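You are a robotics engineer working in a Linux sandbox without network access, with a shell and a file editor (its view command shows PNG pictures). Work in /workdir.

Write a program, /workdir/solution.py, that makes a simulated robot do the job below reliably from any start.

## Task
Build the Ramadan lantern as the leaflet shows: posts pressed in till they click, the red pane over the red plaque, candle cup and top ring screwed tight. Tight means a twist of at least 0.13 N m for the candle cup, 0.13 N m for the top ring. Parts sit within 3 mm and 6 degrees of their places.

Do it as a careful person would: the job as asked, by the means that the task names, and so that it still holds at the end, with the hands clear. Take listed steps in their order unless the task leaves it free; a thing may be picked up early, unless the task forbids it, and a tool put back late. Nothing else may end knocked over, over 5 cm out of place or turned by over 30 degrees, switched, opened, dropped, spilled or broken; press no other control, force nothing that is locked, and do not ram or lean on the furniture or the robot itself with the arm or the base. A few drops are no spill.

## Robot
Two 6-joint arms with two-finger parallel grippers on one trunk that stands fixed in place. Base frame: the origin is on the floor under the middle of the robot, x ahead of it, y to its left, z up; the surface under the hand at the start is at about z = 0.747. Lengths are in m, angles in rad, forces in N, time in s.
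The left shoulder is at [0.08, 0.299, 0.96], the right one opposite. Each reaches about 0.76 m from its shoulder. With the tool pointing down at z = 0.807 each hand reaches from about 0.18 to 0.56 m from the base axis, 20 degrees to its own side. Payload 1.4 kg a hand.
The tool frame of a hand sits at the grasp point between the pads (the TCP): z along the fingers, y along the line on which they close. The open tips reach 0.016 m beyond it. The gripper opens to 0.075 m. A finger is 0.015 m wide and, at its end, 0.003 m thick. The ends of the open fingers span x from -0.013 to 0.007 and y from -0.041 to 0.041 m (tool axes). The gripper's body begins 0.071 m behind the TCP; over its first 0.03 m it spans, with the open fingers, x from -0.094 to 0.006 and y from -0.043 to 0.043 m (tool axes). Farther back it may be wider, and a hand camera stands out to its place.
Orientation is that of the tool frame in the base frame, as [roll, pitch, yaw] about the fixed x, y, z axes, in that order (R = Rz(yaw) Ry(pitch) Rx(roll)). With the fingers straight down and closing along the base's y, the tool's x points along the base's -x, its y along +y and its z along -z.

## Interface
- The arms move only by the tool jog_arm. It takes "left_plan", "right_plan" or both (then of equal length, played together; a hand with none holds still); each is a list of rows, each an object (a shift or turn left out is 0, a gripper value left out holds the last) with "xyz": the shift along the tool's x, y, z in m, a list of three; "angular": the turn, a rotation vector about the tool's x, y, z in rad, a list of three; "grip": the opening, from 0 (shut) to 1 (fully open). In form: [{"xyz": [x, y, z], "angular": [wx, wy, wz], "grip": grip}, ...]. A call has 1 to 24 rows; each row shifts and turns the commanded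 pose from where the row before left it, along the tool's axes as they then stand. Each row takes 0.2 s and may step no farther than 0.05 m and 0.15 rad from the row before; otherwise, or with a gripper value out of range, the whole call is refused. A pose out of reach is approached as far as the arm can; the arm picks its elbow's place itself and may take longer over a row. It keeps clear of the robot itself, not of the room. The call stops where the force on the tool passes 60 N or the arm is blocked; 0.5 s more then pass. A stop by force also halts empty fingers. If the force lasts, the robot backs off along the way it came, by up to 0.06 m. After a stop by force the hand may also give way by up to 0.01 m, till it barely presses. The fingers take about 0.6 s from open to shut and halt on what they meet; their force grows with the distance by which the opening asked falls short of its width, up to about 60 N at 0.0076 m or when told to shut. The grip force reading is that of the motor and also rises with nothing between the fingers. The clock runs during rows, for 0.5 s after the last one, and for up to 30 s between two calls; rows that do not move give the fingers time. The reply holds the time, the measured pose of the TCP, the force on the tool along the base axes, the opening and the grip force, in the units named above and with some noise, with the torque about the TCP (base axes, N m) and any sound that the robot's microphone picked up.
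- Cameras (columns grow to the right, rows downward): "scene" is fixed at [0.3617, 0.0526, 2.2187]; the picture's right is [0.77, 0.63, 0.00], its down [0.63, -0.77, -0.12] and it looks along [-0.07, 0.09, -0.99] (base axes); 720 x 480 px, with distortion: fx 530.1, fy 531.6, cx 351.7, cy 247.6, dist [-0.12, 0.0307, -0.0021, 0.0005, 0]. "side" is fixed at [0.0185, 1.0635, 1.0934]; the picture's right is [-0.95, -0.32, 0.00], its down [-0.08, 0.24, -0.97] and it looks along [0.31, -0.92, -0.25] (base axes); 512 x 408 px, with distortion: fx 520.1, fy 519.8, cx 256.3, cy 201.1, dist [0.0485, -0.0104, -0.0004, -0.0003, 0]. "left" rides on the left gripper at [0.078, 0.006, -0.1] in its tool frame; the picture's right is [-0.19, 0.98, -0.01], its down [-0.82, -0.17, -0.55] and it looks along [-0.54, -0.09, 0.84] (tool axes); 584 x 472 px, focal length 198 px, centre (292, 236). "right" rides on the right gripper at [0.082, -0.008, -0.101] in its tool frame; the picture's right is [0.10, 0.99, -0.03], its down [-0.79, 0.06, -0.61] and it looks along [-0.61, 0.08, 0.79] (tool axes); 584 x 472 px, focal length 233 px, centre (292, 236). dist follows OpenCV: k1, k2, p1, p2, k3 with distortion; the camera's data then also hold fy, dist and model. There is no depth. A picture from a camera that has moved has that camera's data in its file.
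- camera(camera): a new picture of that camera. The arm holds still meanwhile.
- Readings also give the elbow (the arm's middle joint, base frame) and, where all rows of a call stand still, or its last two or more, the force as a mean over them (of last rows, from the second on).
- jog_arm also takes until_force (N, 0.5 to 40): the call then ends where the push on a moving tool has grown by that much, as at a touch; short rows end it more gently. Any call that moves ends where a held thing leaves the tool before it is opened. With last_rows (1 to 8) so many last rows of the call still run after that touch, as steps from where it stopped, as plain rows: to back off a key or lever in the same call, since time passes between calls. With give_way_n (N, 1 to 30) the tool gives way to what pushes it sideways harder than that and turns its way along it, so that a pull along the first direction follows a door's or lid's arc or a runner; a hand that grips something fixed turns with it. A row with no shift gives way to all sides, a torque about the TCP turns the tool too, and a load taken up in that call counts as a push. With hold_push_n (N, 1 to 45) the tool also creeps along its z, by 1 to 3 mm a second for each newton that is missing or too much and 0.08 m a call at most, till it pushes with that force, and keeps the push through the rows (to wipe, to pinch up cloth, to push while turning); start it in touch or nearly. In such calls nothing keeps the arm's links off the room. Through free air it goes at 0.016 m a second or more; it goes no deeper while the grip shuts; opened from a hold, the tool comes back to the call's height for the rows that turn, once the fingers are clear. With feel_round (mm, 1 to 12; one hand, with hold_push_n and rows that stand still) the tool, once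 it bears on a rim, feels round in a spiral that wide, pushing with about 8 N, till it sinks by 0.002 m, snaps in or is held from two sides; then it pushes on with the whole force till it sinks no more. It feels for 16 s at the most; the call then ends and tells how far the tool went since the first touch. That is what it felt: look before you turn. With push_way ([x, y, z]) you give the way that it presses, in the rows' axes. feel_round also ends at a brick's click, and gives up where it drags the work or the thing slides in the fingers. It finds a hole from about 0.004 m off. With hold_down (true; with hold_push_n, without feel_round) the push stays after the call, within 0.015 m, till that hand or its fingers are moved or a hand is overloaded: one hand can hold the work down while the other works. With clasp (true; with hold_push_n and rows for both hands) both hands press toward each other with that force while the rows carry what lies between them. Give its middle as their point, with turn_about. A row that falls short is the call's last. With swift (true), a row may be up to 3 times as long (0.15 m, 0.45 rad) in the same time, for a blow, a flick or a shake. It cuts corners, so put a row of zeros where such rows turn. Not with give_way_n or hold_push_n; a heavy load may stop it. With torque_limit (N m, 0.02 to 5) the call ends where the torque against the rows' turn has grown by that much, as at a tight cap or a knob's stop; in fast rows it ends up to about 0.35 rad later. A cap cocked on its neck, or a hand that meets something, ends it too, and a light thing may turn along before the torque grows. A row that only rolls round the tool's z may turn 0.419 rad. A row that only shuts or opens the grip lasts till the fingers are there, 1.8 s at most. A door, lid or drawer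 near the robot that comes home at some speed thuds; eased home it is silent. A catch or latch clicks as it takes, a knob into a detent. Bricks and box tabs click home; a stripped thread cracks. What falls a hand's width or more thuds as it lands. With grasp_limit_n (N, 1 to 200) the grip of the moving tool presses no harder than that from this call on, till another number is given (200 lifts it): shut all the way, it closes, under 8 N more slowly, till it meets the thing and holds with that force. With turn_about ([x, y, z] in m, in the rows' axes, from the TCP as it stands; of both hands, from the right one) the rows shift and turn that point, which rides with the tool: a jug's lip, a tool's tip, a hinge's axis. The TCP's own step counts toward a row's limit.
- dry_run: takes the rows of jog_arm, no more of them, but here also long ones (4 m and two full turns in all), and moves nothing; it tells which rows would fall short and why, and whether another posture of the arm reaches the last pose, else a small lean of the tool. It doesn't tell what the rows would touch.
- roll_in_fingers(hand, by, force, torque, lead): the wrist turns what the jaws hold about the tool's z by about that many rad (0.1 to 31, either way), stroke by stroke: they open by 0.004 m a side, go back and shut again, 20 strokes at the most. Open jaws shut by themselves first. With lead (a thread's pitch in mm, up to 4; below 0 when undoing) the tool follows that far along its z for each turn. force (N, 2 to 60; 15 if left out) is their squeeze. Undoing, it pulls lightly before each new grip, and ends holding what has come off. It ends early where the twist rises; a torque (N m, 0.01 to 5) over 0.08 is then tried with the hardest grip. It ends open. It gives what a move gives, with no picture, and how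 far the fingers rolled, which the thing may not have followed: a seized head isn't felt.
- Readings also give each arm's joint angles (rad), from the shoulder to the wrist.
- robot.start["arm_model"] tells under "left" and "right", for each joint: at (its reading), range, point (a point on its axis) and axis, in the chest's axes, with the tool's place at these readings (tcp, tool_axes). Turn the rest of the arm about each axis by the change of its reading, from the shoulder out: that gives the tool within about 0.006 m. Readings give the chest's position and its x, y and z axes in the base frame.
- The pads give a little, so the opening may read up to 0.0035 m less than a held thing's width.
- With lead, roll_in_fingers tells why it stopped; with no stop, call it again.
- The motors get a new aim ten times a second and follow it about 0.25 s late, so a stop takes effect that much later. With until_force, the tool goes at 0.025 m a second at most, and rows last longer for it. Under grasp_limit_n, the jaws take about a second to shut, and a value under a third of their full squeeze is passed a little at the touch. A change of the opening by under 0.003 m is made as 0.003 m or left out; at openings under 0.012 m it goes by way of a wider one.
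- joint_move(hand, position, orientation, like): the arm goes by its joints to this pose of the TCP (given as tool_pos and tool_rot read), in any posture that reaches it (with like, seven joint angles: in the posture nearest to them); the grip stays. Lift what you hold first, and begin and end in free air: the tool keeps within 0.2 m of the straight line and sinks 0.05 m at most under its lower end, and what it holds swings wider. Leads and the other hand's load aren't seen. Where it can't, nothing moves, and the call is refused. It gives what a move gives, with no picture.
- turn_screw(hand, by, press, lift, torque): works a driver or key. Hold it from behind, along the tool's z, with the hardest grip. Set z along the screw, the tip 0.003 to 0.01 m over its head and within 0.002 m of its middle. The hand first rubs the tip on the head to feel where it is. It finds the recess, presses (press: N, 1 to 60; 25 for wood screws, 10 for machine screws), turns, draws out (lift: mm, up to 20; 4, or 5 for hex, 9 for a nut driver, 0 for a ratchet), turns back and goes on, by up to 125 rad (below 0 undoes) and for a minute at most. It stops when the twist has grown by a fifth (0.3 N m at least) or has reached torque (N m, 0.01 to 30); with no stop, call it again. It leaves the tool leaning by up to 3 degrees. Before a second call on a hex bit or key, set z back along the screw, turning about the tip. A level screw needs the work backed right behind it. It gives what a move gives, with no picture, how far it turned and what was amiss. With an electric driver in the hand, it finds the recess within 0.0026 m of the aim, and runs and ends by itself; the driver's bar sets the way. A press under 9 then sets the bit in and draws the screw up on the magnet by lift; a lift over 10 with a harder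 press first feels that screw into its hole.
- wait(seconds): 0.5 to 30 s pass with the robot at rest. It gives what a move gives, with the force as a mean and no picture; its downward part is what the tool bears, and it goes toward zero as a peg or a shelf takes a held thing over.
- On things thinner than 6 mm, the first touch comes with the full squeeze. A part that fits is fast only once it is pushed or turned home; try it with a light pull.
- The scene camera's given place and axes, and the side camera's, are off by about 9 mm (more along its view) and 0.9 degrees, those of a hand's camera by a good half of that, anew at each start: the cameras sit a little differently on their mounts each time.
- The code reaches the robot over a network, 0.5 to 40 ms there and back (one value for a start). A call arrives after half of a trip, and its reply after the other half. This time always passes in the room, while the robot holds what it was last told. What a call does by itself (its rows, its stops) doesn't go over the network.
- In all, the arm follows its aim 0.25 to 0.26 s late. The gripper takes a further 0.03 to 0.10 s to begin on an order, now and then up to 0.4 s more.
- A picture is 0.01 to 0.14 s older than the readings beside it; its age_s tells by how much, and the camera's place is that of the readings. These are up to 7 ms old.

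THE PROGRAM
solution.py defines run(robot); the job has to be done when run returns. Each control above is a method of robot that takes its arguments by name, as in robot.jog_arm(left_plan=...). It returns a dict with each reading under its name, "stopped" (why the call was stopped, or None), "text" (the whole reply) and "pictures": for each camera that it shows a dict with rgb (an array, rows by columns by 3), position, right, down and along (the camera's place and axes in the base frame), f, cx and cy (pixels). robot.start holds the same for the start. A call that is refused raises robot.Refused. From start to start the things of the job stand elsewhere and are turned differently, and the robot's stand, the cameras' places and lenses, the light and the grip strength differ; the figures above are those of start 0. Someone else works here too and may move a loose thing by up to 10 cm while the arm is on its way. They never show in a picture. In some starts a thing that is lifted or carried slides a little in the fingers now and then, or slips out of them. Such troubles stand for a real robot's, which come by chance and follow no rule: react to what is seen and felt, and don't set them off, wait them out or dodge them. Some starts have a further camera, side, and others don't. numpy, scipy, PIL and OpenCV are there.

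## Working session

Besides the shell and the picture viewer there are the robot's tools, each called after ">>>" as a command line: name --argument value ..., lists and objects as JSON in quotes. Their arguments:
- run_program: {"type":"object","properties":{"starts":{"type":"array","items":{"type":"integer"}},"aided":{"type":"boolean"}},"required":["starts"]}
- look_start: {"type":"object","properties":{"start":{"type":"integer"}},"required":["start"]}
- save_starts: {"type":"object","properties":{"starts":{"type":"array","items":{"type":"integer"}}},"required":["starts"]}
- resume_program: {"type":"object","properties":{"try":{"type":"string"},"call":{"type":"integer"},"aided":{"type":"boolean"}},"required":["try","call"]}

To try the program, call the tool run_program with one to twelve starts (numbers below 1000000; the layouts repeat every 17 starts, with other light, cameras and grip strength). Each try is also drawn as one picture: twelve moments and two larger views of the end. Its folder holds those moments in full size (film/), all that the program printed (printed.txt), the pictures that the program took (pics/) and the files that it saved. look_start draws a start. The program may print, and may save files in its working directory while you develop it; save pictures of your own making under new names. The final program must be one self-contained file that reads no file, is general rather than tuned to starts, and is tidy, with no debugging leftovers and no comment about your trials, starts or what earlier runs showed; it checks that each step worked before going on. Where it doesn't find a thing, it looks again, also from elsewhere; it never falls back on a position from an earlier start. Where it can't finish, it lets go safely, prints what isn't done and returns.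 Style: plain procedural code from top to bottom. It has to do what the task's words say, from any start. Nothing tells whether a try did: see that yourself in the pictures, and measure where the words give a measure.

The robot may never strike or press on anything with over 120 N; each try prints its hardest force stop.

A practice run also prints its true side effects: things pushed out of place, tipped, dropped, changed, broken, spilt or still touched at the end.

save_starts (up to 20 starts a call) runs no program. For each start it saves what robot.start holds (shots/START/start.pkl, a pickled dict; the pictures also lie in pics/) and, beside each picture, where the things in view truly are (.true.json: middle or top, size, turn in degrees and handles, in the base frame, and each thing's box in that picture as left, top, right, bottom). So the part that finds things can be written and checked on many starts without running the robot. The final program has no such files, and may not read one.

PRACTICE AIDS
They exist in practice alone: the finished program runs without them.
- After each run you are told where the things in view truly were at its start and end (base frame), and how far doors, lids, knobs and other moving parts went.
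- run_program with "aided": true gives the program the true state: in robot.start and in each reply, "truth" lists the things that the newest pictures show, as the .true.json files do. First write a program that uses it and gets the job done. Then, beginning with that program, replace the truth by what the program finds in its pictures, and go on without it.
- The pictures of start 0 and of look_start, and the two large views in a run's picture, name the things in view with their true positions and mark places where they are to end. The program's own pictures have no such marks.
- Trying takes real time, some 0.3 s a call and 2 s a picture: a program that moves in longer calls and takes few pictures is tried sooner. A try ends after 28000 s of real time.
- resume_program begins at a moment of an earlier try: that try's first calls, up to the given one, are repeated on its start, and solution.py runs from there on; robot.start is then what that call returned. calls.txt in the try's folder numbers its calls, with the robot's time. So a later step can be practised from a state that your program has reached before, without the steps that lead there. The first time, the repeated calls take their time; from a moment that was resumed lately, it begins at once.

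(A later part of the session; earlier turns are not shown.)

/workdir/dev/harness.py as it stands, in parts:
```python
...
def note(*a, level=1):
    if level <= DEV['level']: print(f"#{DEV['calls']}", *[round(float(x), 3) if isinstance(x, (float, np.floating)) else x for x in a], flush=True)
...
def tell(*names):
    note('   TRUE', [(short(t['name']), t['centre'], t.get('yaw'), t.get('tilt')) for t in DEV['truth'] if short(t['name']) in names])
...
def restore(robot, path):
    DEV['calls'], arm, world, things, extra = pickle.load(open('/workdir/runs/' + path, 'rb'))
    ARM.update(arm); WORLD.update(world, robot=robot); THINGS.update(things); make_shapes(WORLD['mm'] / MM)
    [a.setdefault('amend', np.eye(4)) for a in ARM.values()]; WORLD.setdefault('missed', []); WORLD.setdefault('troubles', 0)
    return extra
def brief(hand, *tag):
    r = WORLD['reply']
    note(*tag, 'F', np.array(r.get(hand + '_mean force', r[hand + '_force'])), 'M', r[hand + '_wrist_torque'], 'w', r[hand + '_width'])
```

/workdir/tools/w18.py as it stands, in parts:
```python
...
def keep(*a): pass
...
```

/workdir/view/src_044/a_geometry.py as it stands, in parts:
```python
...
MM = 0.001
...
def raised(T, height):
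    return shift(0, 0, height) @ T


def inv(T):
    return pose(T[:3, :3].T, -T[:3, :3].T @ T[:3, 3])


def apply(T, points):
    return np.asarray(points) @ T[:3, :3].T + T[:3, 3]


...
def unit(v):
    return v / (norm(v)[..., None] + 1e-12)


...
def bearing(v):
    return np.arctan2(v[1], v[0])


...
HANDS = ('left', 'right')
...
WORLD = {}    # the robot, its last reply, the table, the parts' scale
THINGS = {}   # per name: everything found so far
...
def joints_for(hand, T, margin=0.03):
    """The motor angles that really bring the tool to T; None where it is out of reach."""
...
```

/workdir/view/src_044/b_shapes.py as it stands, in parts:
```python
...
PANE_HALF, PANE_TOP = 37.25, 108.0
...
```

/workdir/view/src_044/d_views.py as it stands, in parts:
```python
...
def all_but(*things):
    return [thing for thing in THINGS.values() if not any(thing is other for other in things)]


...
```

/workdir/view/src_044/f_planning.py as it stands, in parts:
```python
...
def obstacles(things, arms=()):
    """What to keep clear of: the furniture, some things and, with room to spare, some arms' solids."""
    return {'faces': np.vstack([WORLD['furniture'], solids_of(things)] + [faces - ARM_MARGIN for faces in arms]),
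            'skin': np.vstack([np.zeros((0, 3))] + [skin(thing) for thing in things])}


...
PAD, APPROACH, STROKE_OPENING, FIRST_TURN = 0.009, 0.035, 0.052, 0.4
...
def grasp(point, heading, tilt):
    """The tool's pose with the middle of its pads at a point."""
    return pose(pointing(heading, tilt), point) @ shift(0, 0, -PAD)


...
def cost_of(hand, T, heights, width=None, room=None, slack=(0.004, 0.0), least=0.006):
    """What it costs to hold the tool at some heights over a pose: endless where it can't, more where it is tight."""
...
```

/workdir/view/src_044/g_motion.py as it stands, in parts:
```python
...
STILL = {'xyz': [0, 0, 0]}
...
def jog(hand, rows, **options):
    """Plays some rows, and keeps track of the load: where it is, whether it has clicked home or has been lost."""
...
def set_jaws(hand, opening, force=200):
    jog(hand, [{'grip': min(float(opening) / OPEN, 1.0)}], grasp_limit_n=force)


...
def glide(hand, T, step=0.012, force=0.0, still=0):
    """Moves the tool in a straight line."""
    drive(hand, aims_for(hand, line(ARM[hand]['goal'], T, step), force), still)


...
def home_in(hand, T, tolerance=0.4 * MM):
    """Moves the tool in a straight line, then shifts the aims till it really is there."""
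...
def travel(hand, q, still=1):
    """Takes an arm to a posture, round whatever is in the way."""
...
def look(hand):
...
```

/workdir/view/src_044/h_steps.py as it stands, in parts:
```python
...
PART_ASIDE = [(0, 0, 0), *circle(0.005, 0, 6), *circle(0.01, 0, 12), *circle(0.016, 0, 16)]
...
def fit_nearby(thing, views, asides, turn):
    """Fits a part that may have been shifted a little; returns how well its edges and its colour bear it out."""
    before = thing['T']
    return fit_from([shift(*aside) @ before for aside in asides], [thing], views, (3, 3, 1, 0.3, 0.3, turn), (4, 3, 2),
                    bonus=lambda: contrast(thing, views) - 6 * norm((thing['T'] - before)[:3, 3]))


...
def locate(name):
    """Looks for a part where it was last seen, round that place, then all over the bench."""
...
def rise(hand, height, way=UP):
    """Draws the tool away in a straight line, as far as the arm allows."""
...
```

```bash
cd /workdir; grep -n "red\|Trouble" runs/044_start203/log.txt | cut -c1-200 | head -30; ls runs/044_start203 | grep -i "red\|trouble" | head -12; sed -n 1,60p src/b_shapes.py
```

```text
19:#88    try red [ 399.13 -297.69  804.82] 1.185 0.3
292:Trouble: the blue sticks.
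346:#698 closer red 1.028 [0.58 0.25 0.84] [-0.01 -0.04 -0.35]
350:#709    >> {'stopped': 'stopped in row 5 (right hand): the held thing left the tool; the commanded pose is now the measured one', 'stopped in row 5 (right hand)': 'the held thing left the tool; th
351:Trouble: the red has slipped out.
353:#717 closer red 0.517 [-20.87   5.75 -12.52] [-0.38 -0.33 -0.51]
354:#730    try red [ 350.51 -263.85  790.94] 0.295 0.116
355:#730    try red [ 493.3  -302.98  751.5 ] 0.14 0.001
356:#730    try red [ 374.28 -240.81  807.99] 0.148 -0.014
357:#730    try red [ 313.08 -292.86  809.31] 0.246 0.114
358:#730    try red [ 479.68 -290.79  761.15] 0.241 0.0
359:#730    try red [ 264.37 -329.32  805.29] 0.088 -0.082
360:#730    try red [ 309.95 -268.29  795.46] 0.184 0.028
361:#730    try red [ 482.13 -343.58  753.33] 0.087 0.0
362:#730    try red [ 371.89 -240.34  807.56] 0.194 -0.003
363:#730    try red [ 365.07 -290.72  794.96] 0.291 0.139
364:#730    try red [ 499.38 -281.28  755.02] 0.351 0.002
365:#730    try red [ 371.71 -259.36  805.99] 0.325 0.125
366:#743    try red [ 313.46 -291.63  791.26] 0.414 0.3
367:#743    try red [ 333.32 -291.06  769.85] 1.13 0.3
368:#750 closer red 0.996 [ 0.8  -1.71  0.89] [ 0.18  0.04 -0.07]
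369:Trouble: no hand can take the red.
371:#758 closer red 1.127 [-0.    2.67 -1.05] [-0.26  0.53  0.32]
372:Trouble: no hand can take the red.
374:#765 closer red 1.113 [-0.51 -0.92 -0.32] [ 0.06 -0.57 -0.4 ]
375:Trouble: no hand can take the red.
377:#773 closer red 1.095 [1.13 0.66 1.08] [ 0.03 -0.02  0.06]
378:Trouble: no hand can take the red.
380:#780 closer red 1.124 [-0.57  0.92 -0.65] [0.11 0.1  0.35]
381:Trouble: no hand can take the red.
keep_0698_closerred.pkl
keep_0717_closerred.pkl
keep_0730_searchred.pkl
keep_0743_searchred.pkl
keep_0750_closerred.pkl
keep_0758_closerred.pkl
keep_0765_closerred.pkl
keep_0773_closerred.pkl
keep_0780_closerred.pkl
keep_0788_closerred.pkl
keep_0796_closerred.pkl
keep_0804_closerred.pkl


# ---------------------------------------------------------------- shapes
# Parts are given in mm, upright, from the middle of their foot. A solid is the convex hull of some corners.

FACES = 14
PLINTH_TOP, SOCKET, STUD = 20.0, 42.0, 10.0
PEG, POST_TOP, POST_HALF = 12.0, 121.0, 8.0
PANE_HALF, PANE_TOP = 37.25, 108.0
CUP_FLOOR, CUP_TOP, CANDLE_TOP = 16.0, 32.0, 58.0
SKIRT, EAVE, RIDGE, DOME_TOP = 8.0, 11.5, 47.0, 77.5
LOOP_MIDDLE, LOOP, WIRE = 29.5, 14.0, 2.8
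BOARD = 12.0
PAGE_HALF, PAGE_HEIGHT, PAGE_LEAN = 210.0, 300.0, np.radians(30)

# Round pieces as (bottom, top, bottom radius, top radius); square ones likewise with half their width.
ROUND = {'plinth': [(PLINTH_TOP, PLINTH_TOP + STUD, 3, 3)],
         'cup': [(0, 14, 9, 9), (14, CUP_TOP, 16, 16)],
         'candle': [(0, CANDLE_TOP, 11, 11)],
         'roof': [(RIDGE, 52, 15.7, 15.7), (52, 54.5, 15.7, 21.2), (54.5, 67, 21.2, 21.2), (67, DOME_TOP, 21.2, 11.2),
                  (DOME_TOP, DOME_TOP + STUD, 3, 3)],
         'ring': [(0, 11, 10.8, 10.8), (11, 15.5, 10.8, 6)]}
SQUARE = {'plinth': [(0, 2, 66, 66), (2, 8, 66, 60), (8, PLINTH_TOP, 60, 60)],
          'post': [(0, PEG, 4.5, 4.5), (PEG, POST_TOP, POST_HALF, POST_HALF)],
          'roof': [(0, SKIRT, 53, 53), (SKIRT, EAVE, 60, 60), (EAVE, RIDGE, 60, 17)]}
SYMMETRY = {'plinth': 4, 'cup': 0, 'candle': 0, 'post': 4, 'pane': 2, 'roof': 4, 'ring': 2}
SHAPES = {}


def rectangle(x0, x1, y0, y1, z):
    return np.array([(x0, y0, z), (x1, y0, z), (x1, y1, z), (x0, y1, z)], float)


def square(half, z):
    return rectangle(-half, half, -half, half, z)


def block(x0, x1, y0, y1, z0, z1):
    return np.vstack([rectangle(x0, x1, y0, y1, z0), rectangle(x0, x1, y0, y1, z1)])


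def circle(radius, z, count=12):
    a = np.arange(count) * 2 * np.pi / count
    return np.c_[radius * np.cos(a), radius * np.sin(a), np.full(count, z)]


def faces_of(corners):
    planes = np.unique(ConvexHull(corners).equations.round(6) + 0.0, axis=0)
    return planes[np.arange(FACES) % len(planes)]


def skin_of(solids, spacing):
    """Points all over some solids."""
    points = [np.vstack(solids)]
    for corners in solids:
        a, b = np.triu_indices(len(corners), 1)
        between = np.linspace(corners[a], corners[b], int(np.ptp(corners, axis=0).max() / spacing) + 3).reshape(-1, 3)
        points.append(between[distance(between, faces_of(corners)[None]) > -0.5 * MM])
    points = np.vstack(points)
    return points[np.unique((points / spacing).round(), axis=0, return_index=True)[1]]
```

View /workdir/runs/044_start203/film.png

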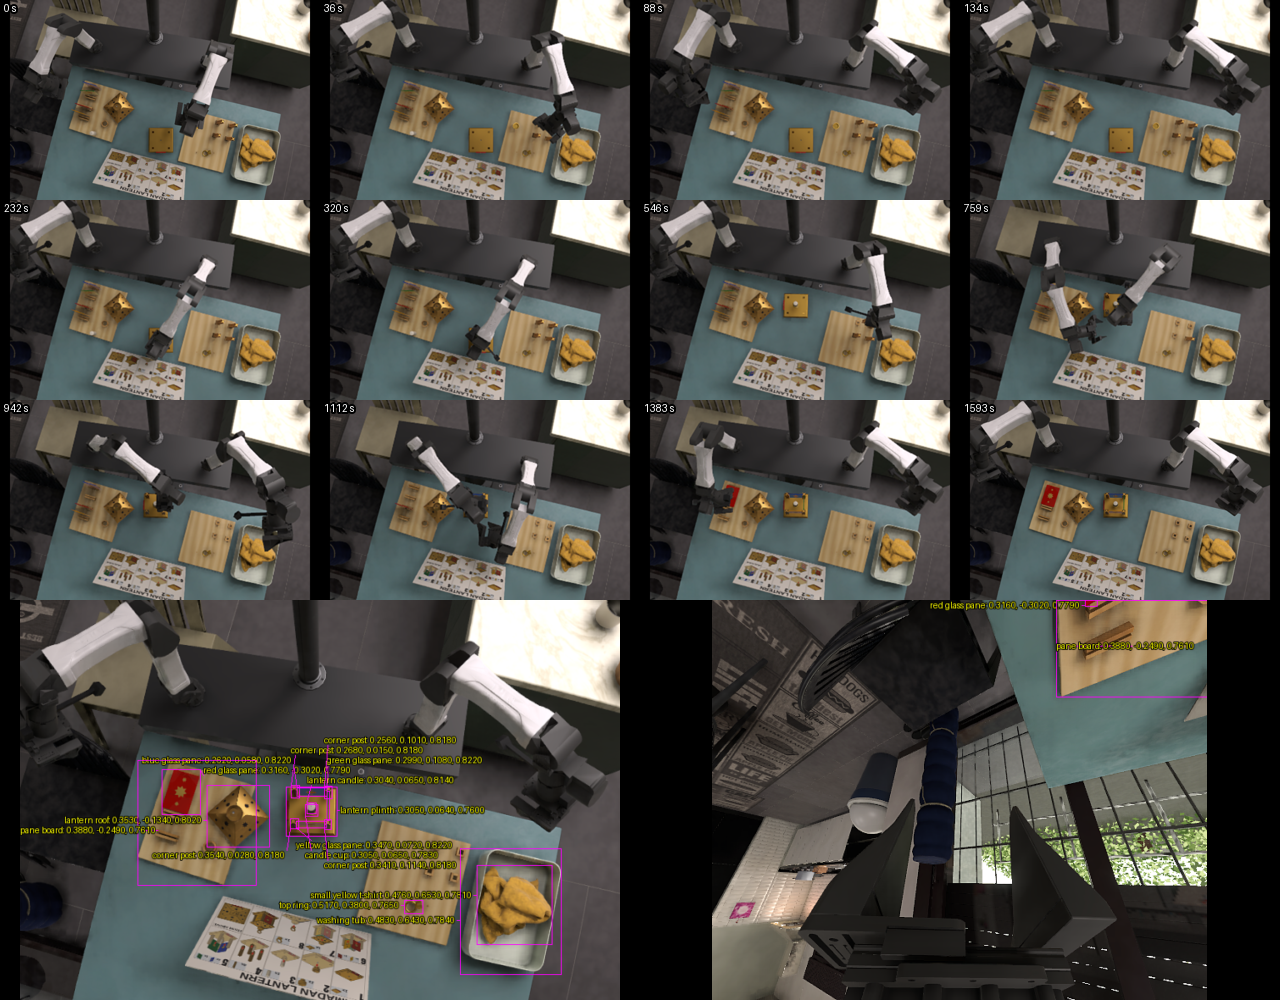

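```bash
cd /workdir && sed -n 346,352p runs/044_start203/log.txt | cut -c1-330; sed -n 700,711p runs/044_start203/calls.txt | cut -c1-220; T=red S=420 C=3 P=70 python3 tools/show.py 044_start203 0758_closerred 0765_closerred; grep -n "def grasps" -A75 src/f_planning.py | sed -n 13,120p
```

```text
#698 closer red 1.028 [0.58 0.25 0.84] [-0.01 -0.04 -0.35]
#698 option 0.733 right 25.0 [ 0.  0. 87.]
#702 pregrasp 1.122 0.3 [-0.53 -0.7  -0.71]
#707 gripped 0.003 F [ 0.17 -0.34  1.43] M [0.03, 0.01, -0.02] w 0.002
#709    >> {'stopped': 'stopped in row 5 (right hand): the held thing left the tool; the commanded pose is now the measured one', 'stopped in row 5 (right hand)': 'the held thing left the tool; the commanded pose is now the measured one'}
Trouble: the red has slipped out.
#709 == trouble709: sim 1176s real 2692s cpu 367s pics 185
700 1163.0 s jog_arm
701 1167.6 s jog_arm
702 1167.6 s camera
703 1168.5 s jog_arm
704 1170.0 s jog_arm
705 1170.8 s jog_arm
706 1171.7 s jog_arm
707 1172.6 s jog_arm
708 1174.5 s jog_arm
709 1175.9 s jog_arm
710 1176.7 s jog_arm
711 1178.9 s jog_arm
135-                       [0.012 if kind == 'pane' else 0.016], range(1 + (kind in LONG)))
136-    for heading, tilt, back, skew, spare, site in ways:
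137-        height, width = GRIPS[kind][int(site)]
138-        shallow = (back / 6 * (width > 10) + 2 * (thing['T'][2, 2] < 0.7)) * MM
139-        flat = width < 10 or kind == 'post'
140-        back = 0 if width > 10 else back if kind == 'pane' else LOOP - 3
141-        skew *= flat * (1 if kind == 'ring' else 0.6)
142-        heading -= wrap(heading, 2 * np.pi / SYMMETRY[kind]) if flat else 0
143-        point = rz(heading) @ [-back * np.sign(tilt), 0, height + min(0.15 * back, 2)] * mm
144-        G = grasp(point, heading, tilt) @ shift(0, 0, -min(shallow, 0.005))
145-        oddness = 3 * abs(skew) + 0.01 * back + 60 * (0.016 - spare + shallow) + 0.7 * int(site)
146-        yield {'cost': 0.5 * (tilt - 0.25) ** 2 + oddness, 'at': about(point, rz(skew)) @ G, 'hold': inv(G),
147-               'width': width * mm, 'opening': width * mm + spare + (0.011 if kind == 'post' else 0.025) * abs(skew)}
148-
149-
150-def end_grasps(ring):
151-    """Options for taking the lying ring by its two ends, also askew, to get it out of a narrow place."""
152-    length = (LOOP_MIDDLE + LOOP + WIRE + 1) * WORLD['mm']
153-    ways = np.random.default_rng(0).uniform(-1, 1, (1500, 5)) * [0.65, 0.6, 0.25, 0.003, 1]
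154-    for skew, tilt, lean, aside, side in ways if ring['T'][2, 2] < 0.5 else ():
155-        R = pointing(bearing(ring['T'][:, 2]) + np.sign(side) * QUARTER + skew, tilt) @ rx(lean)
156-        at = inv(ring['T']) @ pose(R, middle(ring)) @ shift(aside, 0, -PAD)
157-        yield {'cost': 1.2 + skew ** 2 + 200 * abs(aside), 'at': at, 'hold': inv(at), 'width': length,
158-               'opening': length + 0.014}
159-
160-
161-def fits(kind, hand, option):
162-    """Whether the hand touches a part with its pads alone."""
163-    shape, held = gripper(hand, option['width'] + 0.004), {'kind': kind, 'T': option['hold']}
164-    return (distance(shape['skin'], solids_of([held])).min() > 0 and distance(skin(held), shape['faces']).min() > 0
165-            and distance(skin(held), shape['faces'][4:]).min() > 0.005)
166-
167-
168-def strain(q):
169-    """How near a posture is to the joints' limits and to a straight elbow."""
170-    return np.square(np.maximum(1 - np.r_[q - Q_LOW, Q_HIGH - q, (q[2] - FOREARM_BEND - 0.2) / 2] / 0.25, 0)).sum()
171-
172-
173-def cost_of(hand, T, heights, width=None, room=None, slack=(0.004, 0.0), least=0.006):
174-    """What it costs to hold the tool at some heights over a pose: endless where it can't, more where it is tight."""
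175-    postures = []
176-    for height in heights:
177-        postures.append(joints_for(hand, raised(T, height)))
178-        if postures[-1] is None:
179-            return np.inf
180-    gap = min(clearance(hand, q, width, room, slack=slack) for q in postures) if room else 1
181-    tightness = np.interp(gap / MM, [-6, 6, 9, 12, 18], [22, 2, 1.1, 0.5, 0])
182-    return np.inf if gap < least else max(map(strain, postures)) + tightness
183-
184-
185-def pick_options(thing, batches=8):
186-    """The grasps that can be reached from above with about level jaws, cheapest first. Those like one that has
187-    missed cost more. Batch after batch is tried, with less and less room asked for, till a cheap one is found."""
188-    room, slack, options = obstacles(all_but(thing)), (0.004, 0.006 * (thing['T'][2, 2] < 0.7)), []
189-    for batch in range(batches):
190-        if any(option['cost'] < batch for option in options):
191-            break
192-        for option in [*grasps(thing, batch), *(end_grasps(thing) if thing['kind'] == 'ring' and batch == 1 else ())]:
193-            T = thing['T'] @ option['at']
194-            for hand in HANDS if abs(T[2, 1]) < 0.2 + 0.05 * batch and T[2, 2] < -0.1 else ():
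195-                cost = cost_of(hand, T, (0, APPROACH), option['opening'], room, slack, 0.002 * min(1, 5 - batch))
196-                cost += option['cost'] + 8 * T[2, 1] ** 2
197-                cost += sum(2 * np.exp(-np.square((T - missed) * [2, 2, 2, 120]).sum()) for missed in WORLD['missed'])
198-                coming = {'hold': inv(raised(T, 0.015)) @ thing['T'], 'width': option['opening'] - 0.006}
```

View /workdir/view/a.png

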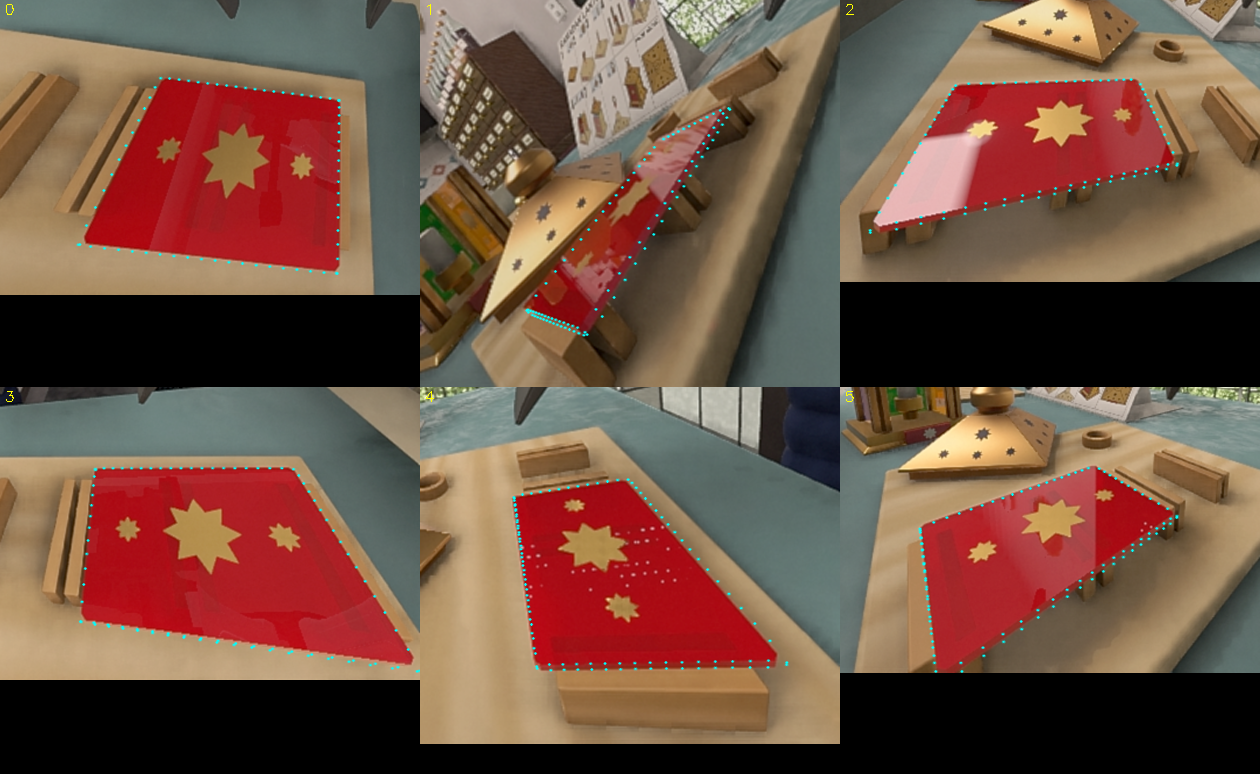

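```bash
cd /workdir && grep -H "has slipped out" runs/0[2-4]*/log.txt | sed 's/runs\///; s/\/log.txt:Trouble: the//; s/ has slipped out.//' | tr '\n' ';'; echo; grep -h "^Trouble" runs/04[0-4]*/log.txt | sed 's/post [1-4]/post/; s/\(red\|blue\|green\|yellow\)/PANE/; s/row [0-9]*//' | cut -c1-90 | sort | uniq -c | sort -rn; grep -n "def gripper" -B12 -A28 src/b_shapes.py; grep -n "Q_LOW\b.*=\|Q_HIGH\b.*=\|^FOOT\|^WRIST\|^UPPER" src/a_geometry.py
```

```text
035_start43 post 3;037_start67 cup;037_start77 ring;037_start79 post 2;040_start102 post 3;040_start106 cup;040_start106 post 4;040_start106 post 4;040_start106 post 2;040_start109 post 1;042_start115 roof;042_start117 post 2;042_start120 post 3;042_start121 roof;042_start121 ring;042_start122 post 1;043_start144 post 2;044_start201 roof;044_start203 red;044_start207 post 2;
     22 Trouble: no hand can take the PANE.
     10 Trouble: the post has slipped out.
      9 Trouble: no free way for the left arm.
      7 Trouble: the ring isn't in the jaws.
      6 Trouble: the post has slid in the jaws.
      6 Trouble: the left hand can't reach that far.
      5 Trouble: the post doesn't click.
      4 Trouble: the PANE is not to be seen.
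      4 Trouble: no hand can take the ring.
      3 Trouble: the roof has slipped out.
      3 Trouble: out of reach.
      2 Trouble: the roof doesn't seem to sit right.
      2 Trouble: the PANE sticks.
      2 Trouble: stopped in  (left hand): the held thing left the tool; the commanded pose is now 
      2 Trouble: no hand can take the candle.
      1 Trouble: the ring has slipped out.
      1 Trouble: the right hand can't reach that far.
      1 Trouble: the post sticks.
      1 Trouble: the post doesn't go in.
      1 Trouble: the left hand has met something.
      1 Trouble: the lantern is not where it was.
      1 Trouble: the cup is no longer there.
      1 Trouble: the cup has slipped out.
      1 Trouble: the candle is no longer there.
      1 Trouble: the PANE isn't in the jaws.
      1 Trouble: the PANE has slipped out.
      1 Trouble: one camera can't make out the lantern.
      1 Trouble: no good grip on the ring is found.
      1 Trouble: no free way for the right arm.
132-        facing = (a + (b - a) * (eye[2] - z0) / (z1 - z0)) / (norm(eye[:2]) + 1e-9)
133-        if abs(facing) < 1:
134-            for side in (-1, 1):
135-                out = rz(bearing(eye) + side * np.arccos(facing))[:, 0]
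136-                marks.append(edge(a * out + z0 * UP, b * out + z1 * UP, 3))
137-    if kind == 'ring':
138-        core = hoop(LOOP, 0, 24).reshape(-1, 2, 3) @ rx(QUARTER).T
139-        points, along = core[:, 0] + LOOP_MIDDLE * UP, core[:, 1]
140-        marks += [np.c_[points + side * unit(np.cross(along, eye - points)), along] for side in (-WIRE, WIRE)]
141-    return np.vstack([SHAPES[kind]['edges'], np.vstack(marks) * np.repeat([mm, 1], 3)])
142-
143-
144:def gripper(hand, width):
145-    """The shape of a hand in its tool frame: two solids for each finger, then rail, motor and camera."""
146-    key = (hand, round(width / (2 * MM)))
147-    if key not in SHAPES:
148-        solids, half = [], key[1]
149-        for side in (-1, 1):
150-            cuts = [rectangle(back, 6.5, side * half, side * (half + thick), z)
151-                    for z, back, thick in ((15.5, -4, 2.5), (-25, -46, 13), (-59, -92, 28))]
152-            solids += [np.vstack(cuts[:2]), np.vstack(cuts[1:])]
153-        camera = apply(ARM[hand]['bracket'], block(-14, 14, -14, 14, -32, -2) * MM) / MM
154-        solids += [block(-94, 7, -48, 48, -86, -59), block(-92, -60, -17, 17, -115, -86),
155-                   np.vstack([circle(30, -86), circle(30, -200)]) + [-44, 0, 0], camera,
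156-                   np.vstack([camera[:4], block(-20, -15, -5, 5, -122, -112)[::2]])]
157-        solids = [corners * MM for corners in solids]
158-        fingers, body = skin_of(solids[0:3:2], 0.007), skin_of(solids[1:2] + solids[3:], 0.016)
159-        SHAPES[key] = {'solids': solids, 'faces': np.array([faces_of(corners) for corners in solids]),
160-                       'fingers': fingers, 'body': body, 'skin': np.vstack([fingers, body])}
161-    return SHAPES[key]
162-
163-
164-def placed(faces, T):
165-    return faces @ inv(T)
166-
167-
168-def distance(points, faces):
169-    """About how far each point lies outside the nearest of some solids."""
170-    heights = faces[..., :3].reshape(-1, 3) @ np.transpose(points) + faces[..., 3].reshape(-1, 1)
171-    return heights.reshape(len(faces), FACES, len(points)).max(1).min(0, initial=1.0)
172-
112:FOOT = {'left': np.array([0.06, 0.3, 0.96]), 'right': np.array([0.06, -0.3, 0.96])}
113:WRIST = np.array([-0.044, 0.0, -0.1663])
115:UPPER_ARM, FOREARM, FOREARM_BEND = 0.264, np.hypot(0.245, 0.06), np.arctan2(0.06, 0.245)
116:Q_LOW = np.array([-2.58, -1.536, 0.035, -1.536, -1.536, -2.059])
117:Q_HIGH = np.array([2.58, 2.059, 3.054, 1.536, 1.536, 2.059])
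```

```bash
cd /workdir && cat dev/z12.py; ls dev; cat dev/head.py 2>/dev/null | head -80; cat tools/mk.py; ls runs/044_start203 | grep state; sed -n 198,372p src/f_planning.py
```

```text
def run(robot):
    from itertools import combinations
    path = {1457: '040_start110/state_roof.pkl', 1315: '036_start59/state_roof.pkl', 1229: '035_start42/state_roof.pkl'}
    restore(robot, path[min(path, key=lambda t: abs(t - robot.start['time']))]); WORLD['done'] = list(WORLD['done'])
    def top_of(F):
        F=np.unique(F,axis=0); S=F[np.abs(F[:,2])<0.5]; U=F[F[:,2]>0.5][0]
        C=np.array([np.linalg.solve(np.array([a[:3],b[:3],U[:3]]),[-a[3],-b[3],-U[3]]) for a,b in combinations(S,2) if abs(a[:3]@b[:3])<0.5])
        return C[np.argsort([bearing(c-C.mean(0)) for c in C])]
    def solid_of(C):
        h=C[:,2].mean()-WORLD['table']
        ends=np.array([p for a,b in zip(C,np.roll(C,-1,0)) for p in (a+0.14*h*unit(b-a), b-0.14*h*unit(b-a))])
        return np.vstack([ends, ends+0.8*h*(C.mean(0)-ends)-h*UP])
    WORLD['blocks'] = [solid_of(top_of(F)) for F in WORLD['furniture'][4:]]
    print(build()); persist(leave)
aid.py
base.py
cal.py
edge.py
harness.py
x1.py
x2.py
x3.py
x4.py
x5.py
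x6.py
x7.py
y1.py
z1.py
z10.py
z11.py
z12.py
z2.py
z3.py
z4.py
z5.py
z6.py
z7.py
z8.py
z9.py
"""mk.py final | mk.py dev [experiment.py]"""
import sys,glob
src=''.join(open(f).read() for f in sorted(glob.glob('/workdir/src/*.py')))
if sys.argv[1]=='final':
    src=''.join(l for l in src.splitlines(True) if not l.rstrip().endswith('# DEV'))
else:
    src="import os\nos.environ['OPENBLAS_NUM_THREADS']='1'\n"+src+open('/workdir/dev/harness.py').read()
    if len(sys.argv)>2: src+=open(sys.argv[2]).read()
    src+='''
_run = run
def run(robot):
    import sys
    out = sys.stdout; sys.stdout = open('log.txt', 'w')
    try: _run(Proxy(robot))
    except Exception: print(traceback.format_exc())
    checkpoint('end'); sys.stdout.close(); sys.stdout = out
    L = [l for l in open('log.txt') if not l.startswith('#') and not l.startswith('  ') and l.strip()]
    print('built', [t['name'] for t in WORLD['built']]); print(''.join(L)[-500:])
'''
open('/workdir/solution.py','w').write(src)
compile(src,'solution.py','exec')
state_blue.pkl
state_candle.pkl
state_cup.pkl
state_end.pkl
state_green.pkl
state_overblue.pkl
state_overcandle.pkl
state_overcup.pkl
state_overgreen.pkl
state_overpost1.pkl
state_overpost2.pkl
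state_overpost3.pkl
state_overpost4.pkl
state_overyellow.pkl
state_post1.pkl
state_post2.pkl
state_post3.pkl
state_post4.pkl
state_survey.pkl
state_trouble610.pkl
state_trouble709.pkl
state_trouble750.pkl
state_trouble758.pkl
state_trouble765.pkl
state_trouble773.pkl
state_trouble780.pkl
state_trouble788.pkl
state_trouble796.pkl
state_trouble804.pkl
state_trouble811.pkl
state_trouble818.pkl
state_trouble825.pkl
state_trouble833.pkl
state_trouble841.pkl
state_yellow.pkl
                coming = {'hold': inv(raised(T, 0.015)) @ thing['T'], 'width': option['opening'] - 0.006}
                if cost < np.inf and fits(thing['kind'], hand, option) and fits(thing['kind'], hand, coming):
                    options.append({**option, 'cost': cost, 'hand': hand})
    return sorted(options, key=lambda option: option['cost'])


def like_turns(kind):
    """In how many ways, turned about its axis, a part is tried in its seat."""
    return SYMMETRY[kind] if kind in ('post', 'pane', 'roof') else 24


def place_option(kind, hand, hold, seats, room=None):
    """The cheapest of a held part's like poses in some seats: cost and pose. The far seats come first, and poses
    in which the hand doesn't hide the part from the other arm."""
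    count, best = like_turns(kind), (np.inf, None)
    heights, width = (0.003 * (kind in SCREWED), DEPTH[kind] * WORLD['mm'] + 0.02), GRIPS[kind][0][1] * WORLD['mm']
    stages, slack = ((0, width), (-FIRST_TURN * (kind in SCREWED), width + 0.01)), 0.004 if kind == 'pane' else 0.008
    for T in [seat @ pose(rz(2 * np.pi * k / count)) for seat in seats for k in range(count) if abs(hold[1, 2]) < 0.7]:
        q, place = joints_for(hand, T @ inv(hold)), T[:3, 3]
        hiding = unit(apply(T @ inv(hold), WRIST) - place) @ unit(foot(OTHER[hand]) - place)
        cost = np.inf if q is None else 0.1 * q[5] ** 2 + 0.06 / norm(place - foot(hand)) + 0.4 * max(hiding - 0.5, 0)
        if cost < np.inf and cost + strain(q) < best[0]:
            cost += max(cost_of(hand, T @ pose(rz(turn)) @ inv(hold), heights, opening, room, (slack, 0))
                        for turn, opening in stages)
            best = min(best, (cost, T), key=lambda pair: pair[0])
    return best


def transfer(kind, options, seats, room=None):
    """The cheapest of some grasps for taking a part and putting it into a seat: cost and grasp."""
    best = (np.inf, None)
    for option in options:
        if option['cost'] + 0.1 < best[0]:
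            cost = option['cost'] + min(HAND_OVER, place_option(kind, option['hand'], option['hold'], seats, room)[0])
            best = min(best, (cost, option), key=lambda pair: pair[0])
    return best


def foot(hand):
    return apply(ARM[hand]['base'], FOOT[hand])


def showing_poses(hand, room):
    """Free poses of a tool over the bench that the other hand can get at too, the easiest first."""
    found, rng = [], np.random.default_rng(WORLD['troubles'])
    ways = rng.uniform([0.3, 0.06, 0.1, -1.3, -0.3, -2], [1.1, 0.3, 0.3, 1.3, 2, 2], (5000, 6))
    for *spot, heading, tilt, roll in ways:
        point = apply(bench()[0], spot)
        far = max(norm(point - foot(side)) for side in HANDS)
        if far < 0.62 and len(found) < 300 and distance([point], room['faces'])[0] > 0.08:
            T = pose(pointing(bearing(point - foot(hand)) + heading, tilt, roll), point)
            cost = max(cost_of(hand, T @ shift(0, 0, -back), (0,), OPEN, room) for back in (0, APPROACH))
            found += [(cost + 2 * far + spot[2], T)] if cost < 0.7 else []
    return [T for _, T in sorted(found, key=lambda pair: pair[0])]


def meetings(kind, giver, held, wanted, poses, room):
    """Those of some grasps with which the other hand can take a held part over, each with a pose for the giver."""
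    taker, own = OTHER[giver], placed(gripper(giver, held['width'] + 0.012)['faces'], inv(held['hold']))
    for option in wanted:
        apart = distance(apply(option['at'], gripper(taker, option['opening'])['skin']), own).min() > 0.006
        coming = [held['hold'] @ option['at'] @ shift(0, 0, -back) for back in (0, APPROACH)]
        for T in poses[giver] if apart else ():
            postures = [joints_for(taker, T @ at, 0.12) for at in coming]
            if all(q is not None for q in postures):
                giving = joints_for(giver, T)
                faces = np.vstack([room['faces'], arm_solids(giver, giving, held['width']) - ARM_MARGIN])
                if (min(clearance(taker, q, option['opening'], {**room, 'faces': faces}) for q in postures) > 0
                        and clearance(giver, giving, held['width'], room, {**held, 'kind': kind}) > 0.02):
                    yield {**option, 'hand': taker}, T
                    break


def hand_over_option(thing, giver, seats, forced):
    """How the other hand may take a load over: to put it in itself, or else to give it back in one of several better
    grasps, or else, if forced, in any way."""
    kind, taker, room, upright = thing['kind'], OTHER[giver], obstacles(all_but(thing)), {**thing, 'T': np.eye(4)}
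    ways = [{**way, 'at': inv(way['hold']), 'opening': way['width'] + 0.02}
            for way in [*grasps(upright, 0), *islice(grasps(upright, 1), 400)]]
    ways = sorted((way for way in ways if fits(kind, taker, way)), key=lambda way: way['cost'])
    poses = {hand: showing_poses(hand, room) for hand in HANDS}
    good = {hand: [way for way in ways[:200] if place_option(kind, hand, way['hold'], seats, room)[0] < 2]
            for hand in HANDS}
    for found in meetings(kind, giver, thing, good[taker], poses, room):
        return found
    best = (-1 if forced else 0, None)
    for found in meetings(kind, giver, thing, ways, poses, room):
        returns = len(list(islice(meetings(kind, taker, found[0], good[giver], poses, room), 5)))
        best = max(best, (returns, found), key=lambda pair: pair[0])
        if returns == min(5, len(good[giver])):
            break
    note('   returns', best[0])  # DEV
    return best[1]


def resting_option(thing, hand, seats=()):
    """The best way to set a load down on free table, to be taken anew for some seats: cost and tool pose."""
    kind, held, room, found = thing['kind'], thing['T'], obstacles(all_but(thing)), [(np.inf, None)]
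    rng = np.random.default_rng(WORLD['troubles'])
    ways = rng.uniform([0.35, 0.08, 0, 0, 0], [0.85, 0.38, 2 * np.pi, 2 * np.pi, len(RESTS[kind])], (9000, 5))
    for x, y, heading, spin, rest in ways:
        R = rz(heading) @ RESTS[kind][int(rest)] @ rz(spin - wrap(spin, 2 * np.pi / like_turns(kind)))
        thing['T'] = bench()[0] @ shift(x, y, 0) @ resting(kind, R)
        T = raised(thing['T'] @ inv(thing['hold']), 0.003 * (R[2, 2] < 0.7))
        if abs(T[2, 1]) < 0.2 and distance(skin(thing), room['faces']).min() > 0.015:
            cost = cost_of(hand, T, (0, APPROACH), thing['width'] + 0.012, room, (0.004, 0.006))
            cost += 2 * abs(R[2, 0]) * (kind == 'ring')
            if cost < np.inf:
                found.append((cost / 4 + (transfer(kind, pick_options(thing, 1), seats, room)[0] if seats else 0), T))
                if min(cost for cost, _ in found) < 1.5 + len(found) / 30:
                    break
    thing['T'] = held
    return min(found, key=lambda pair: pair[0])


def stroke_option(hand, point, room=None):
    """The best clockwise stroke about the upright through a point: worth, tilt, first and last heading."""
    best = (0, 0, 0, 0)
    for tilt in (0.25, 0.45, 0, 0.65, 0.85, -0.25):
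        first, headings = None, bearing(point - foot(hand)) + np.linspace(1.8, -1.8, 19)
        for heading in headings if best[0] < 3.4 - abs(tilt - 0.25) else ():
            if cost_of(hand, grasp(point, heading, tilt), (0.006,), STROKE_OPENING, room) < 2:
                first = heading if first is None else first
                best = max(best, (first - heading - abs(tilt - 0.25), tilt, first, heading))
            else:
                first = None
    return best


def seat_of(name, number=0):
    """Where a part belongs, in the plinth's frame; a post in the socket with the given number."""
    mm, kind = WORLD['mm'], kind_of(name)
    if kind == 'post':
        return pose(p=square(SOCKET, PLINTH_TOP - PEG)[number] * mm)
    if kind == 'pane':
        return pose(rz((2, 3, 1, 0)[WORLD['panes'].index(name)] * QUARTER)) @ shift(0, -SOCKET * mm, PLINTH_TOP * mm)
    roof = POST_TOP - PEG - SKIRT
    return shift(0, 0, (PLINTH_TOP + {'cup': 0, 'candle': CUP_FLOOR, 'roof': roof, 'ring': roof + DOME_TOP}[kind]) * mm)


def seats_for(name):
    """The seats that are still free for a part."""
    seats = [seat_of(name, number) for number in range(4 if name in POSTS else 1)]
    taken = [inv(THINGS['plinth']['T']) @ thing['T'] for thing in WORLD['built'] if thing['kind'] == 'post']
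    return [seat for seat in seats if all(norm((seat - T)[:3, 3]) > 0.02 for T in taken)]


def building_spot():
    """A free pose for the plinth, turned clockwise from where it is, at which the hands can do all the rest."""
    plinth, spots, best = THINGS['plinth'], [], (np.inf, None)
    room = obstacles(all_but(plinth, THINGS['cup']))
    names = [name for name in (*PANE_COLOURS, 'post 1', 'roof', 'candle') if name in THINGS]
    options = {name: pick_options(THINGS[name]) for name in names}
    options = {name: found[:8] + found[8::len(found) // 8 + 1] for name, found in options.items() if found}
    for x, y in product(np.arange(-0.3, 0.31, 0.02), np.arange(-0.285, -0.08, 0.02)):
        spot = np.r_[apply(THINGS['leaflet']['T'], [x, y, 0])[:2], plinth['T'][2, 3]]
        way = np.linspace(plinth['T'][:3, 3], spot, 4)[1:, None] + circle(0.094, 0.008, 24) * WORLD['mm'] / MM
        tight = max(0, 0.012 - distance(way.reshape(-1, 3), room['faces']).min())
        crowded = max(0, 0.16 - distance([spot + 0.08 * UP], room['faces'])[0])
        far = {hand: norm((spot - foot(hand))[:2]) for hand in HANDS}
        stretch = sum(max(0, far[found[0]['hand']] - 0.42) ** 2 for found in options.values())
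        cost = 200 * tight + 15 * crowded + 300 * (min(far.values()) - 0.35) ** 2 + 30 * stretch
        spots.append((cost + 3 * norm(spot - plinth['T'][:3, 3]), *spot))
    for cost, *spot in sorted(spots)[:8]:
        loop = spot + seat_of('ring')[:3, 3] + LOOP_MIDDLE * WORLD['mm'] * UP
        cost += (3.6 - max(stroke_option(hand, loop)[0] for hand in HANDS)) ** 2 / 2
        for turn in np.arange(8) * np.pi / 12 if cost < best[0] else ():
            T = pose(rz(-turn) @ plinth['T'][:3, :3], spot)
            costs = [transfer(kind_of(name), found, [T @ seat_of(name)])[0] - found[0]['cost']
                     for name, found in options.items()]
            best = min(best, (cost + 0.1 * turn + sum(costs), T, costs), key=lambda pair: pair[0])
    note('spot', best[0], np.array(best[2]))  # DEV
    return best[1]
```

```bash
cd /workdir && python3 - <<'E'
import glob,re
for f in sorted(glob.glob('runs/0[34]*/log.txt')):
    g=None
    for l in open(f):
        m=re.match(r'#(\d+) gripped',l)
        if m: g=int(m.group(1))
        m=re.match(r'#(\d+).*stopped in row (\d+).*left the tool',l)
        if m: print(f[5:17],int(m.group(1))-g,m.group(2),end='; ')
E
```

```text
035_start43/ 3 10; 036_start55/ 181 2; 037_start65/ 201 4; 037_start65/ 237 4; 037_start67/ 2 9; 037_start69/ 203 1; 037_start77/ 3 19; 037_start79/ 3 6; 040_start102 3 17; 040_start106 2 6; 040_start106 2 5; 040_start106 12 8; 040_start106 3 7; 040_start109 3 8; 042_start115 3 6; 042_start117 3 14; 042_start120 3 4; 042_start121 1 7; 042_start121 3 11; 042_start122 2 9; 043_start144 3 12; 044_start197 200 2; 044_start197 244 2; 044_start201 2 8; 044_start203 2 5; 
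```

```bash
cd /workdir && cat dev/harness.py | cut -c1-220; python3 - <<'E'
import glob,json
seen={}
for f in sorted(glob.glob('shots/*/pics/*scene*.true.json')):
    d=json.load(open(f)); d=d if isinstance(d,list) else d.get('things',d)
    for t in d:
        if 'red glass' in t['name']: seen[int(f.split('/')[1])%17]=t.get('size')
print(sorted(seen.items()))
E
```

```text
import os, pickle, time, traceback
np.set_printoptions(precision=2, suppress=True, linewidth=220)
cv2.setNumThreads(1)
DEV = {'calls': 0, 'pics': 0, 'level': 2, 't0': time.time(), 'truth': {}, 'n': 0, 'retries': 40}
def short(n): return n.replace('lantern ', '').replace(' glass pane', '').replace('corner ', '').replace('candle cup', 'cup').replace('top ', '')
def note(*a, level=1):
    if level <= DEV['level']: print(f"#{DEV['calls']}", *[round(float(x), 3) if isinstance(x, (float, np.floating)) else x for x in a], flush=True)
class Proxy:
    def __init__(self, robot): self.robot = robot; self.start = robot.start; self.Refused = robot.Refused
    def __getattr__(self, name):
        def call(**kw):
            r = getattr(self.robot, name)(**kw); DEV['calls'] += 1; DEV['pics'] += name == 'camera'
            if name == 'camera' and r.get('truth'): DEV['truth'] = r['truth']
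            extra = {k: v for k, v in r.items() if not k.startswith(('left_', 'right_', 'chest')) and 'allow a turn' not in k and k not in ('text', 'pictures', 'truth', 'time', 'arm_model') and v is not None}
            if extra and name != 'camera': note('   >>', str(extra)[:400])
            return r
        return call
def tell(*names):
    note('   TRUE', [(short(t['name']), t['centre'], t.get('yaw'), t.get('tilt')) for t in DEV['truth'] if short(t['name']) in names])
def state():
    return (DEV['calls'], ARM, {k: v for k, v in WORLD.items() if k != 'robot'} | {'reply': {k: v for k, v in WORLD['reply'].items() if k != 'pictures'}}, THINGS)
def checkpoint(tag, extra=None):
    DEV['n'] = DEV['n'] + 1 if tag.startswith('trouble') else DEV['n'] if tag.startswith('over') else 0
    if DEV['n'] > DEV['retries']: raise KeyError('too many troubles')
    pickle.dump(state() + (extra,), open(f"state_{tag.replace(' ', '')}.pkl", 'wb'))
    note(f"== {tag}: sim {WORLD['reply']['time']:.0f}s real {time.time() - DEV['t0']:.0f}s cpu {time.process_time():.0f}s pics {DEV['pics']}")
def keep(tag, views):
    small = [{**v, 'rgb': None} for v in views]
    pickle.dump(state() + (small,), open(f"keep_{DEV['calls']:04d}_{tag.replace(' ', '')}.pkl", 'wb'))
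_look = look
def look(hand):
    v = _look(hand); v['pic'] = DEV['pics'] - 1; return v
def restore(robot, path):
    DEV['calls'], arm, world, things, extra = pickle.load(open('/workdir/runs/' + path, 'rb'))
    ARM.update(arm); WORLD.update(world, robot=robot); THINGS.update(things); make_shapes(WORLD['mm'] / MM)
    [a.setdefault('amend', np.eye(4)) for a in ARM.values()]; WORLD.setdefault('missed', []); WORLD.setdefault('troubles', 0)
    return extra
def brief(hand, *tag):
    r = WORLD['reply']
    note(*tag, 'F', np.array(r.get(hand + '_mean force', r[hand + '_force'])), 'M', r[hand + '_wrist_torque'], 'w', r[hand + '_width'])
[(0, [0.07, 0.003, 0.102]), (1, [0.077, 0.003, 0.111]), (2, [0.076, 0.003, 0.11]), (3, [0.074, 0.003, 0.108]), (4, [0.07, 0.003, 0.102]), (5, [0.07, 0.003, 0.101]), (6, [0.077, 0.003, 0.111]), (7, [0.077, 0.003, 0.111]), (8, [0.077, 0.003, 0.111]), (9, [0.074, 0.003, 0.108]), (10, [0.077, 0.003, 0.111]), (11, [0.077, 0.003, 0.111]), (12, [0.071, 0.003, 0.104]), (13, [0.072, 0.003, 0.105]), (14, [0.07, 0.003, 0.101]), (15, [0.075, 0.003, 0.109]), (16, [0.077, 0.003, 0.111])]
```

```bash
cd /workdir && cat > dev/z13.py <<'E'


def corner_options(pane):
    mm, room, found = WORLD['mm'], obstacles(all_but(pane)), []
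    for (sx, top), depth, side, tilt in product(product((-1, 1), (0, 1)), (0.016,), (-1, 1), (0, 0.2, -0.2, 0.4)):
        corner = apply(pane['T'], np.array([sx * PANE_HALF, 0, top * PANE_TOP]) * mm)
        inward = pane['T'][:3, :3] @ unit(np.array([-sx, 0, 1 - 2 * top], float))
        T = grasp(corner + depth * inward, bearing(side * inward), tilt)
        for hand in HANDS:
            cost = cost_of(hand, T, (0, APPROACH), 0.07, room, (0.004, 0.006))
            if cost < np.inf: found.append((cost + abs(tilt) + 0.3 * (T[:3, 0] @ inward < 0), hand, T))
    return sorted(found, key=lambda f: f[0])


def run(robot):
    restore(robot, '044_start203/state_trouble750.pkl')
    pane = THINGS['red']
    for force in (12, 200):
        options = corner_options(pane)
        note(len(options), options[0])
        _, hand, T = options[0]
        set_jaws(hand, 0.07)
        travel(hand, joints_for(hand, raised(T, APPROACH)), 2)
        views = [look(hand)]; before = pane['T']
        note(fit_nearby(pane, views, PART_ASIDE[:7], 1)); tell('red')
        T = pane['T'] @ inv(before) @ T
        home_in(hand, raised(T, 0.012), MM); home_in(hand, T, MM)
        keep('a', [look(hand)])
        set_jaws(hand, 0, force); brief(hand, 'shut')
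        keep('b', [look(hand)]); tell('red')
        try:
            for h in (0.005, 0.015, 0.03):
                glide(hand, raised(T, h), 0.004); brief(hand, 'up', h); keep('c', [look(hand)]); tell('red')
            jog(hand, [STILL] * 20); brief(hand, 'later'); keep('d', [look(hand)]); tell('red')
            glide(hand, T, 0.004)
        except RuntimeError as e: note(e)
        set_jaws(hand, 0.07); rise(hand, 0.04)
        locate('red')
E
python3 tools/mk.py dev dev/z13.py
```

```text
(no output)
```

>>> resume_program --try "044_start203" --call 750 --aided true

```text
start 203: the program ran to its end; ended at 1278 s after 6 calls; force stops 0; side effects: fn board b is still touched; picture: runs/045_start203/film.png
truly, at the start (base frame, m): lantern plinth middle [0.489, 0.125, 0.76], turned 99.0 degrees; lantern candle middle [0.516, -0.243, 0.789], turned -150.0 degrees; red glass pane middle [0.382, -0.31, 0.813], turned -97.0 degrees; yellow glass pane middle [0.419, -0.324, 0.813], turned 80.0 degrees; green glass pane middle [0.302, -0.298, 0.813], turned -83.0 degrees; blue glass pane middle [0.264, -0.294, 0.813], turned 83.0 degrees; lantern roof middle [0.353, -0.134, 0.802], turned 51.0 degrees; candle cup middle [0.382, 0.298, 0.774], turned 151.0 degrees; corner post middle [0.35, 0.49, 0.821], turned -96.0 degrees; corner post middle [0.343, 0.418, 0.821], turned -96.0 degrees; corner post middle [0.422, 0.483, 0.821], turned -96.0 degrees; corner post middle [0.415, 0.411, 0.821], turned 84.0 degrees; top ring middle [0.517, 0.38, 0.765], turned 23.0 degrees; pane board middle [0.388, -0.249, 0.761], turned -97.0 degrees; post board middle [0.453, 0.376, 0.757], turned -96.0 degrees; lantern leaflet middle [0.69, 0.066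, 0.877], turned -94.0 degrees
truly, at the end (base frame, m): lantern plinth middle [0.305, 0.064, 0.76], turned 8.0 degrees; lantern candle middle [0.304, 0.065, 0.814], turned -135.0 degrees; red glass pane middle [0.316, -0.302, 0.779], turned -96.0 degrees; yellow glass pane middle [0.347, 0.072, 0.822], turned -82.0 degrees; green glass pane middle [0.299, 0.108, 0.822], turned -172.0 degrees; blue glass pane middle [0.262, 0.058, 0.822], turned 98.0 degrees; lantern roof middle [0.353, -0.134, 0.802], turned 51.0 degrees; candle cup middle [0.305, 0.065, 0.783], turned -128.0 degrees; corner post middle [0.354, 0.028, 0.818], turned 99.0 degrees; corner post middle [0.268, 0.015, 0.818], turned 99.0 degrees; corner post middle [0.256, 0.101, 0.818], turned 99.0 degrees; corner post middle [0.341, 0.114, 0.818], turned 9.0 degrees; top ring middle [0.517, 0.38, 0.765], turned 23.0 degrees; pane board middle [0.388, -0.249, 0.761], turned -97.0 degrees; small yellow t-shirt middle [0.476, 0.653, 0.781], its own corners (two of the hem, then the upper outer ends) [[0.552, 0.595, 0.75], [0.375, 0.587, 0.754], [0.409, 0.653, 0.749], [0.498, 0.655, 0.749]], the middle of its top edge [0.413, 0.675, 0.75], 18% lying open; washing tub middle [0.483, 0.643, 0.784], turned -4.0 degrees
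built ['plinth', 'cup', 'candle', 'post 3', 'post 4', 'post 1', 'post 2', 'green', 'blue', 'yellow']
Traceback (most recent call last):
RuntimeError: the right hand has met something
```

```bash
cd /workdir && cut -c1-200 runs/045_start203/log.txt | head -12; sed -i 's/T = grasp(corner + depth \* inward, bearing(side \* inward), tilt)/T = grasp(corner + depth * inward, bearing(side * inward), tilt) @ shift(0, 0, -0.003)/; s/home_in(hand, raised(T, 0.012), MM); home_in(hand, T, MM)/home_in(hand, raised(T, 0.01), MM); glide(hand, T, 0.002, still=1); brief(hand, off_goal(hand) * 1000)/' dev/z13.py; python3 tools/mk.py dev dev/z13.py
```

```text
#750 15 (np.float64(0.0), 'right', array([[-0.65,  0.76,  0.  ,  0.38],
       [ 0.76,  0.65, -0.  , -0.32],
       [-0.  ,  0.  , -1.  ,  0.78],
       [ 0.  ,  0.  ,  0.  ,  1.  ]]))
#753 1.121
#753    TRUE [('red', [0.316, -0.302, 0.779], -96.0, 90)]
#755      home [-0.04  0.3   4.58] [-0.8, -1.8, 12.3]
#756      home [-0.42  0.03  3.97] [-2.9, -3.5, 18.7]
Traceback (most recent call last):
  File "solution.py", line 2384, in run
    try: _run(Proxy(robot))
         ~~~~^^^^^^^^^^^^^^
```

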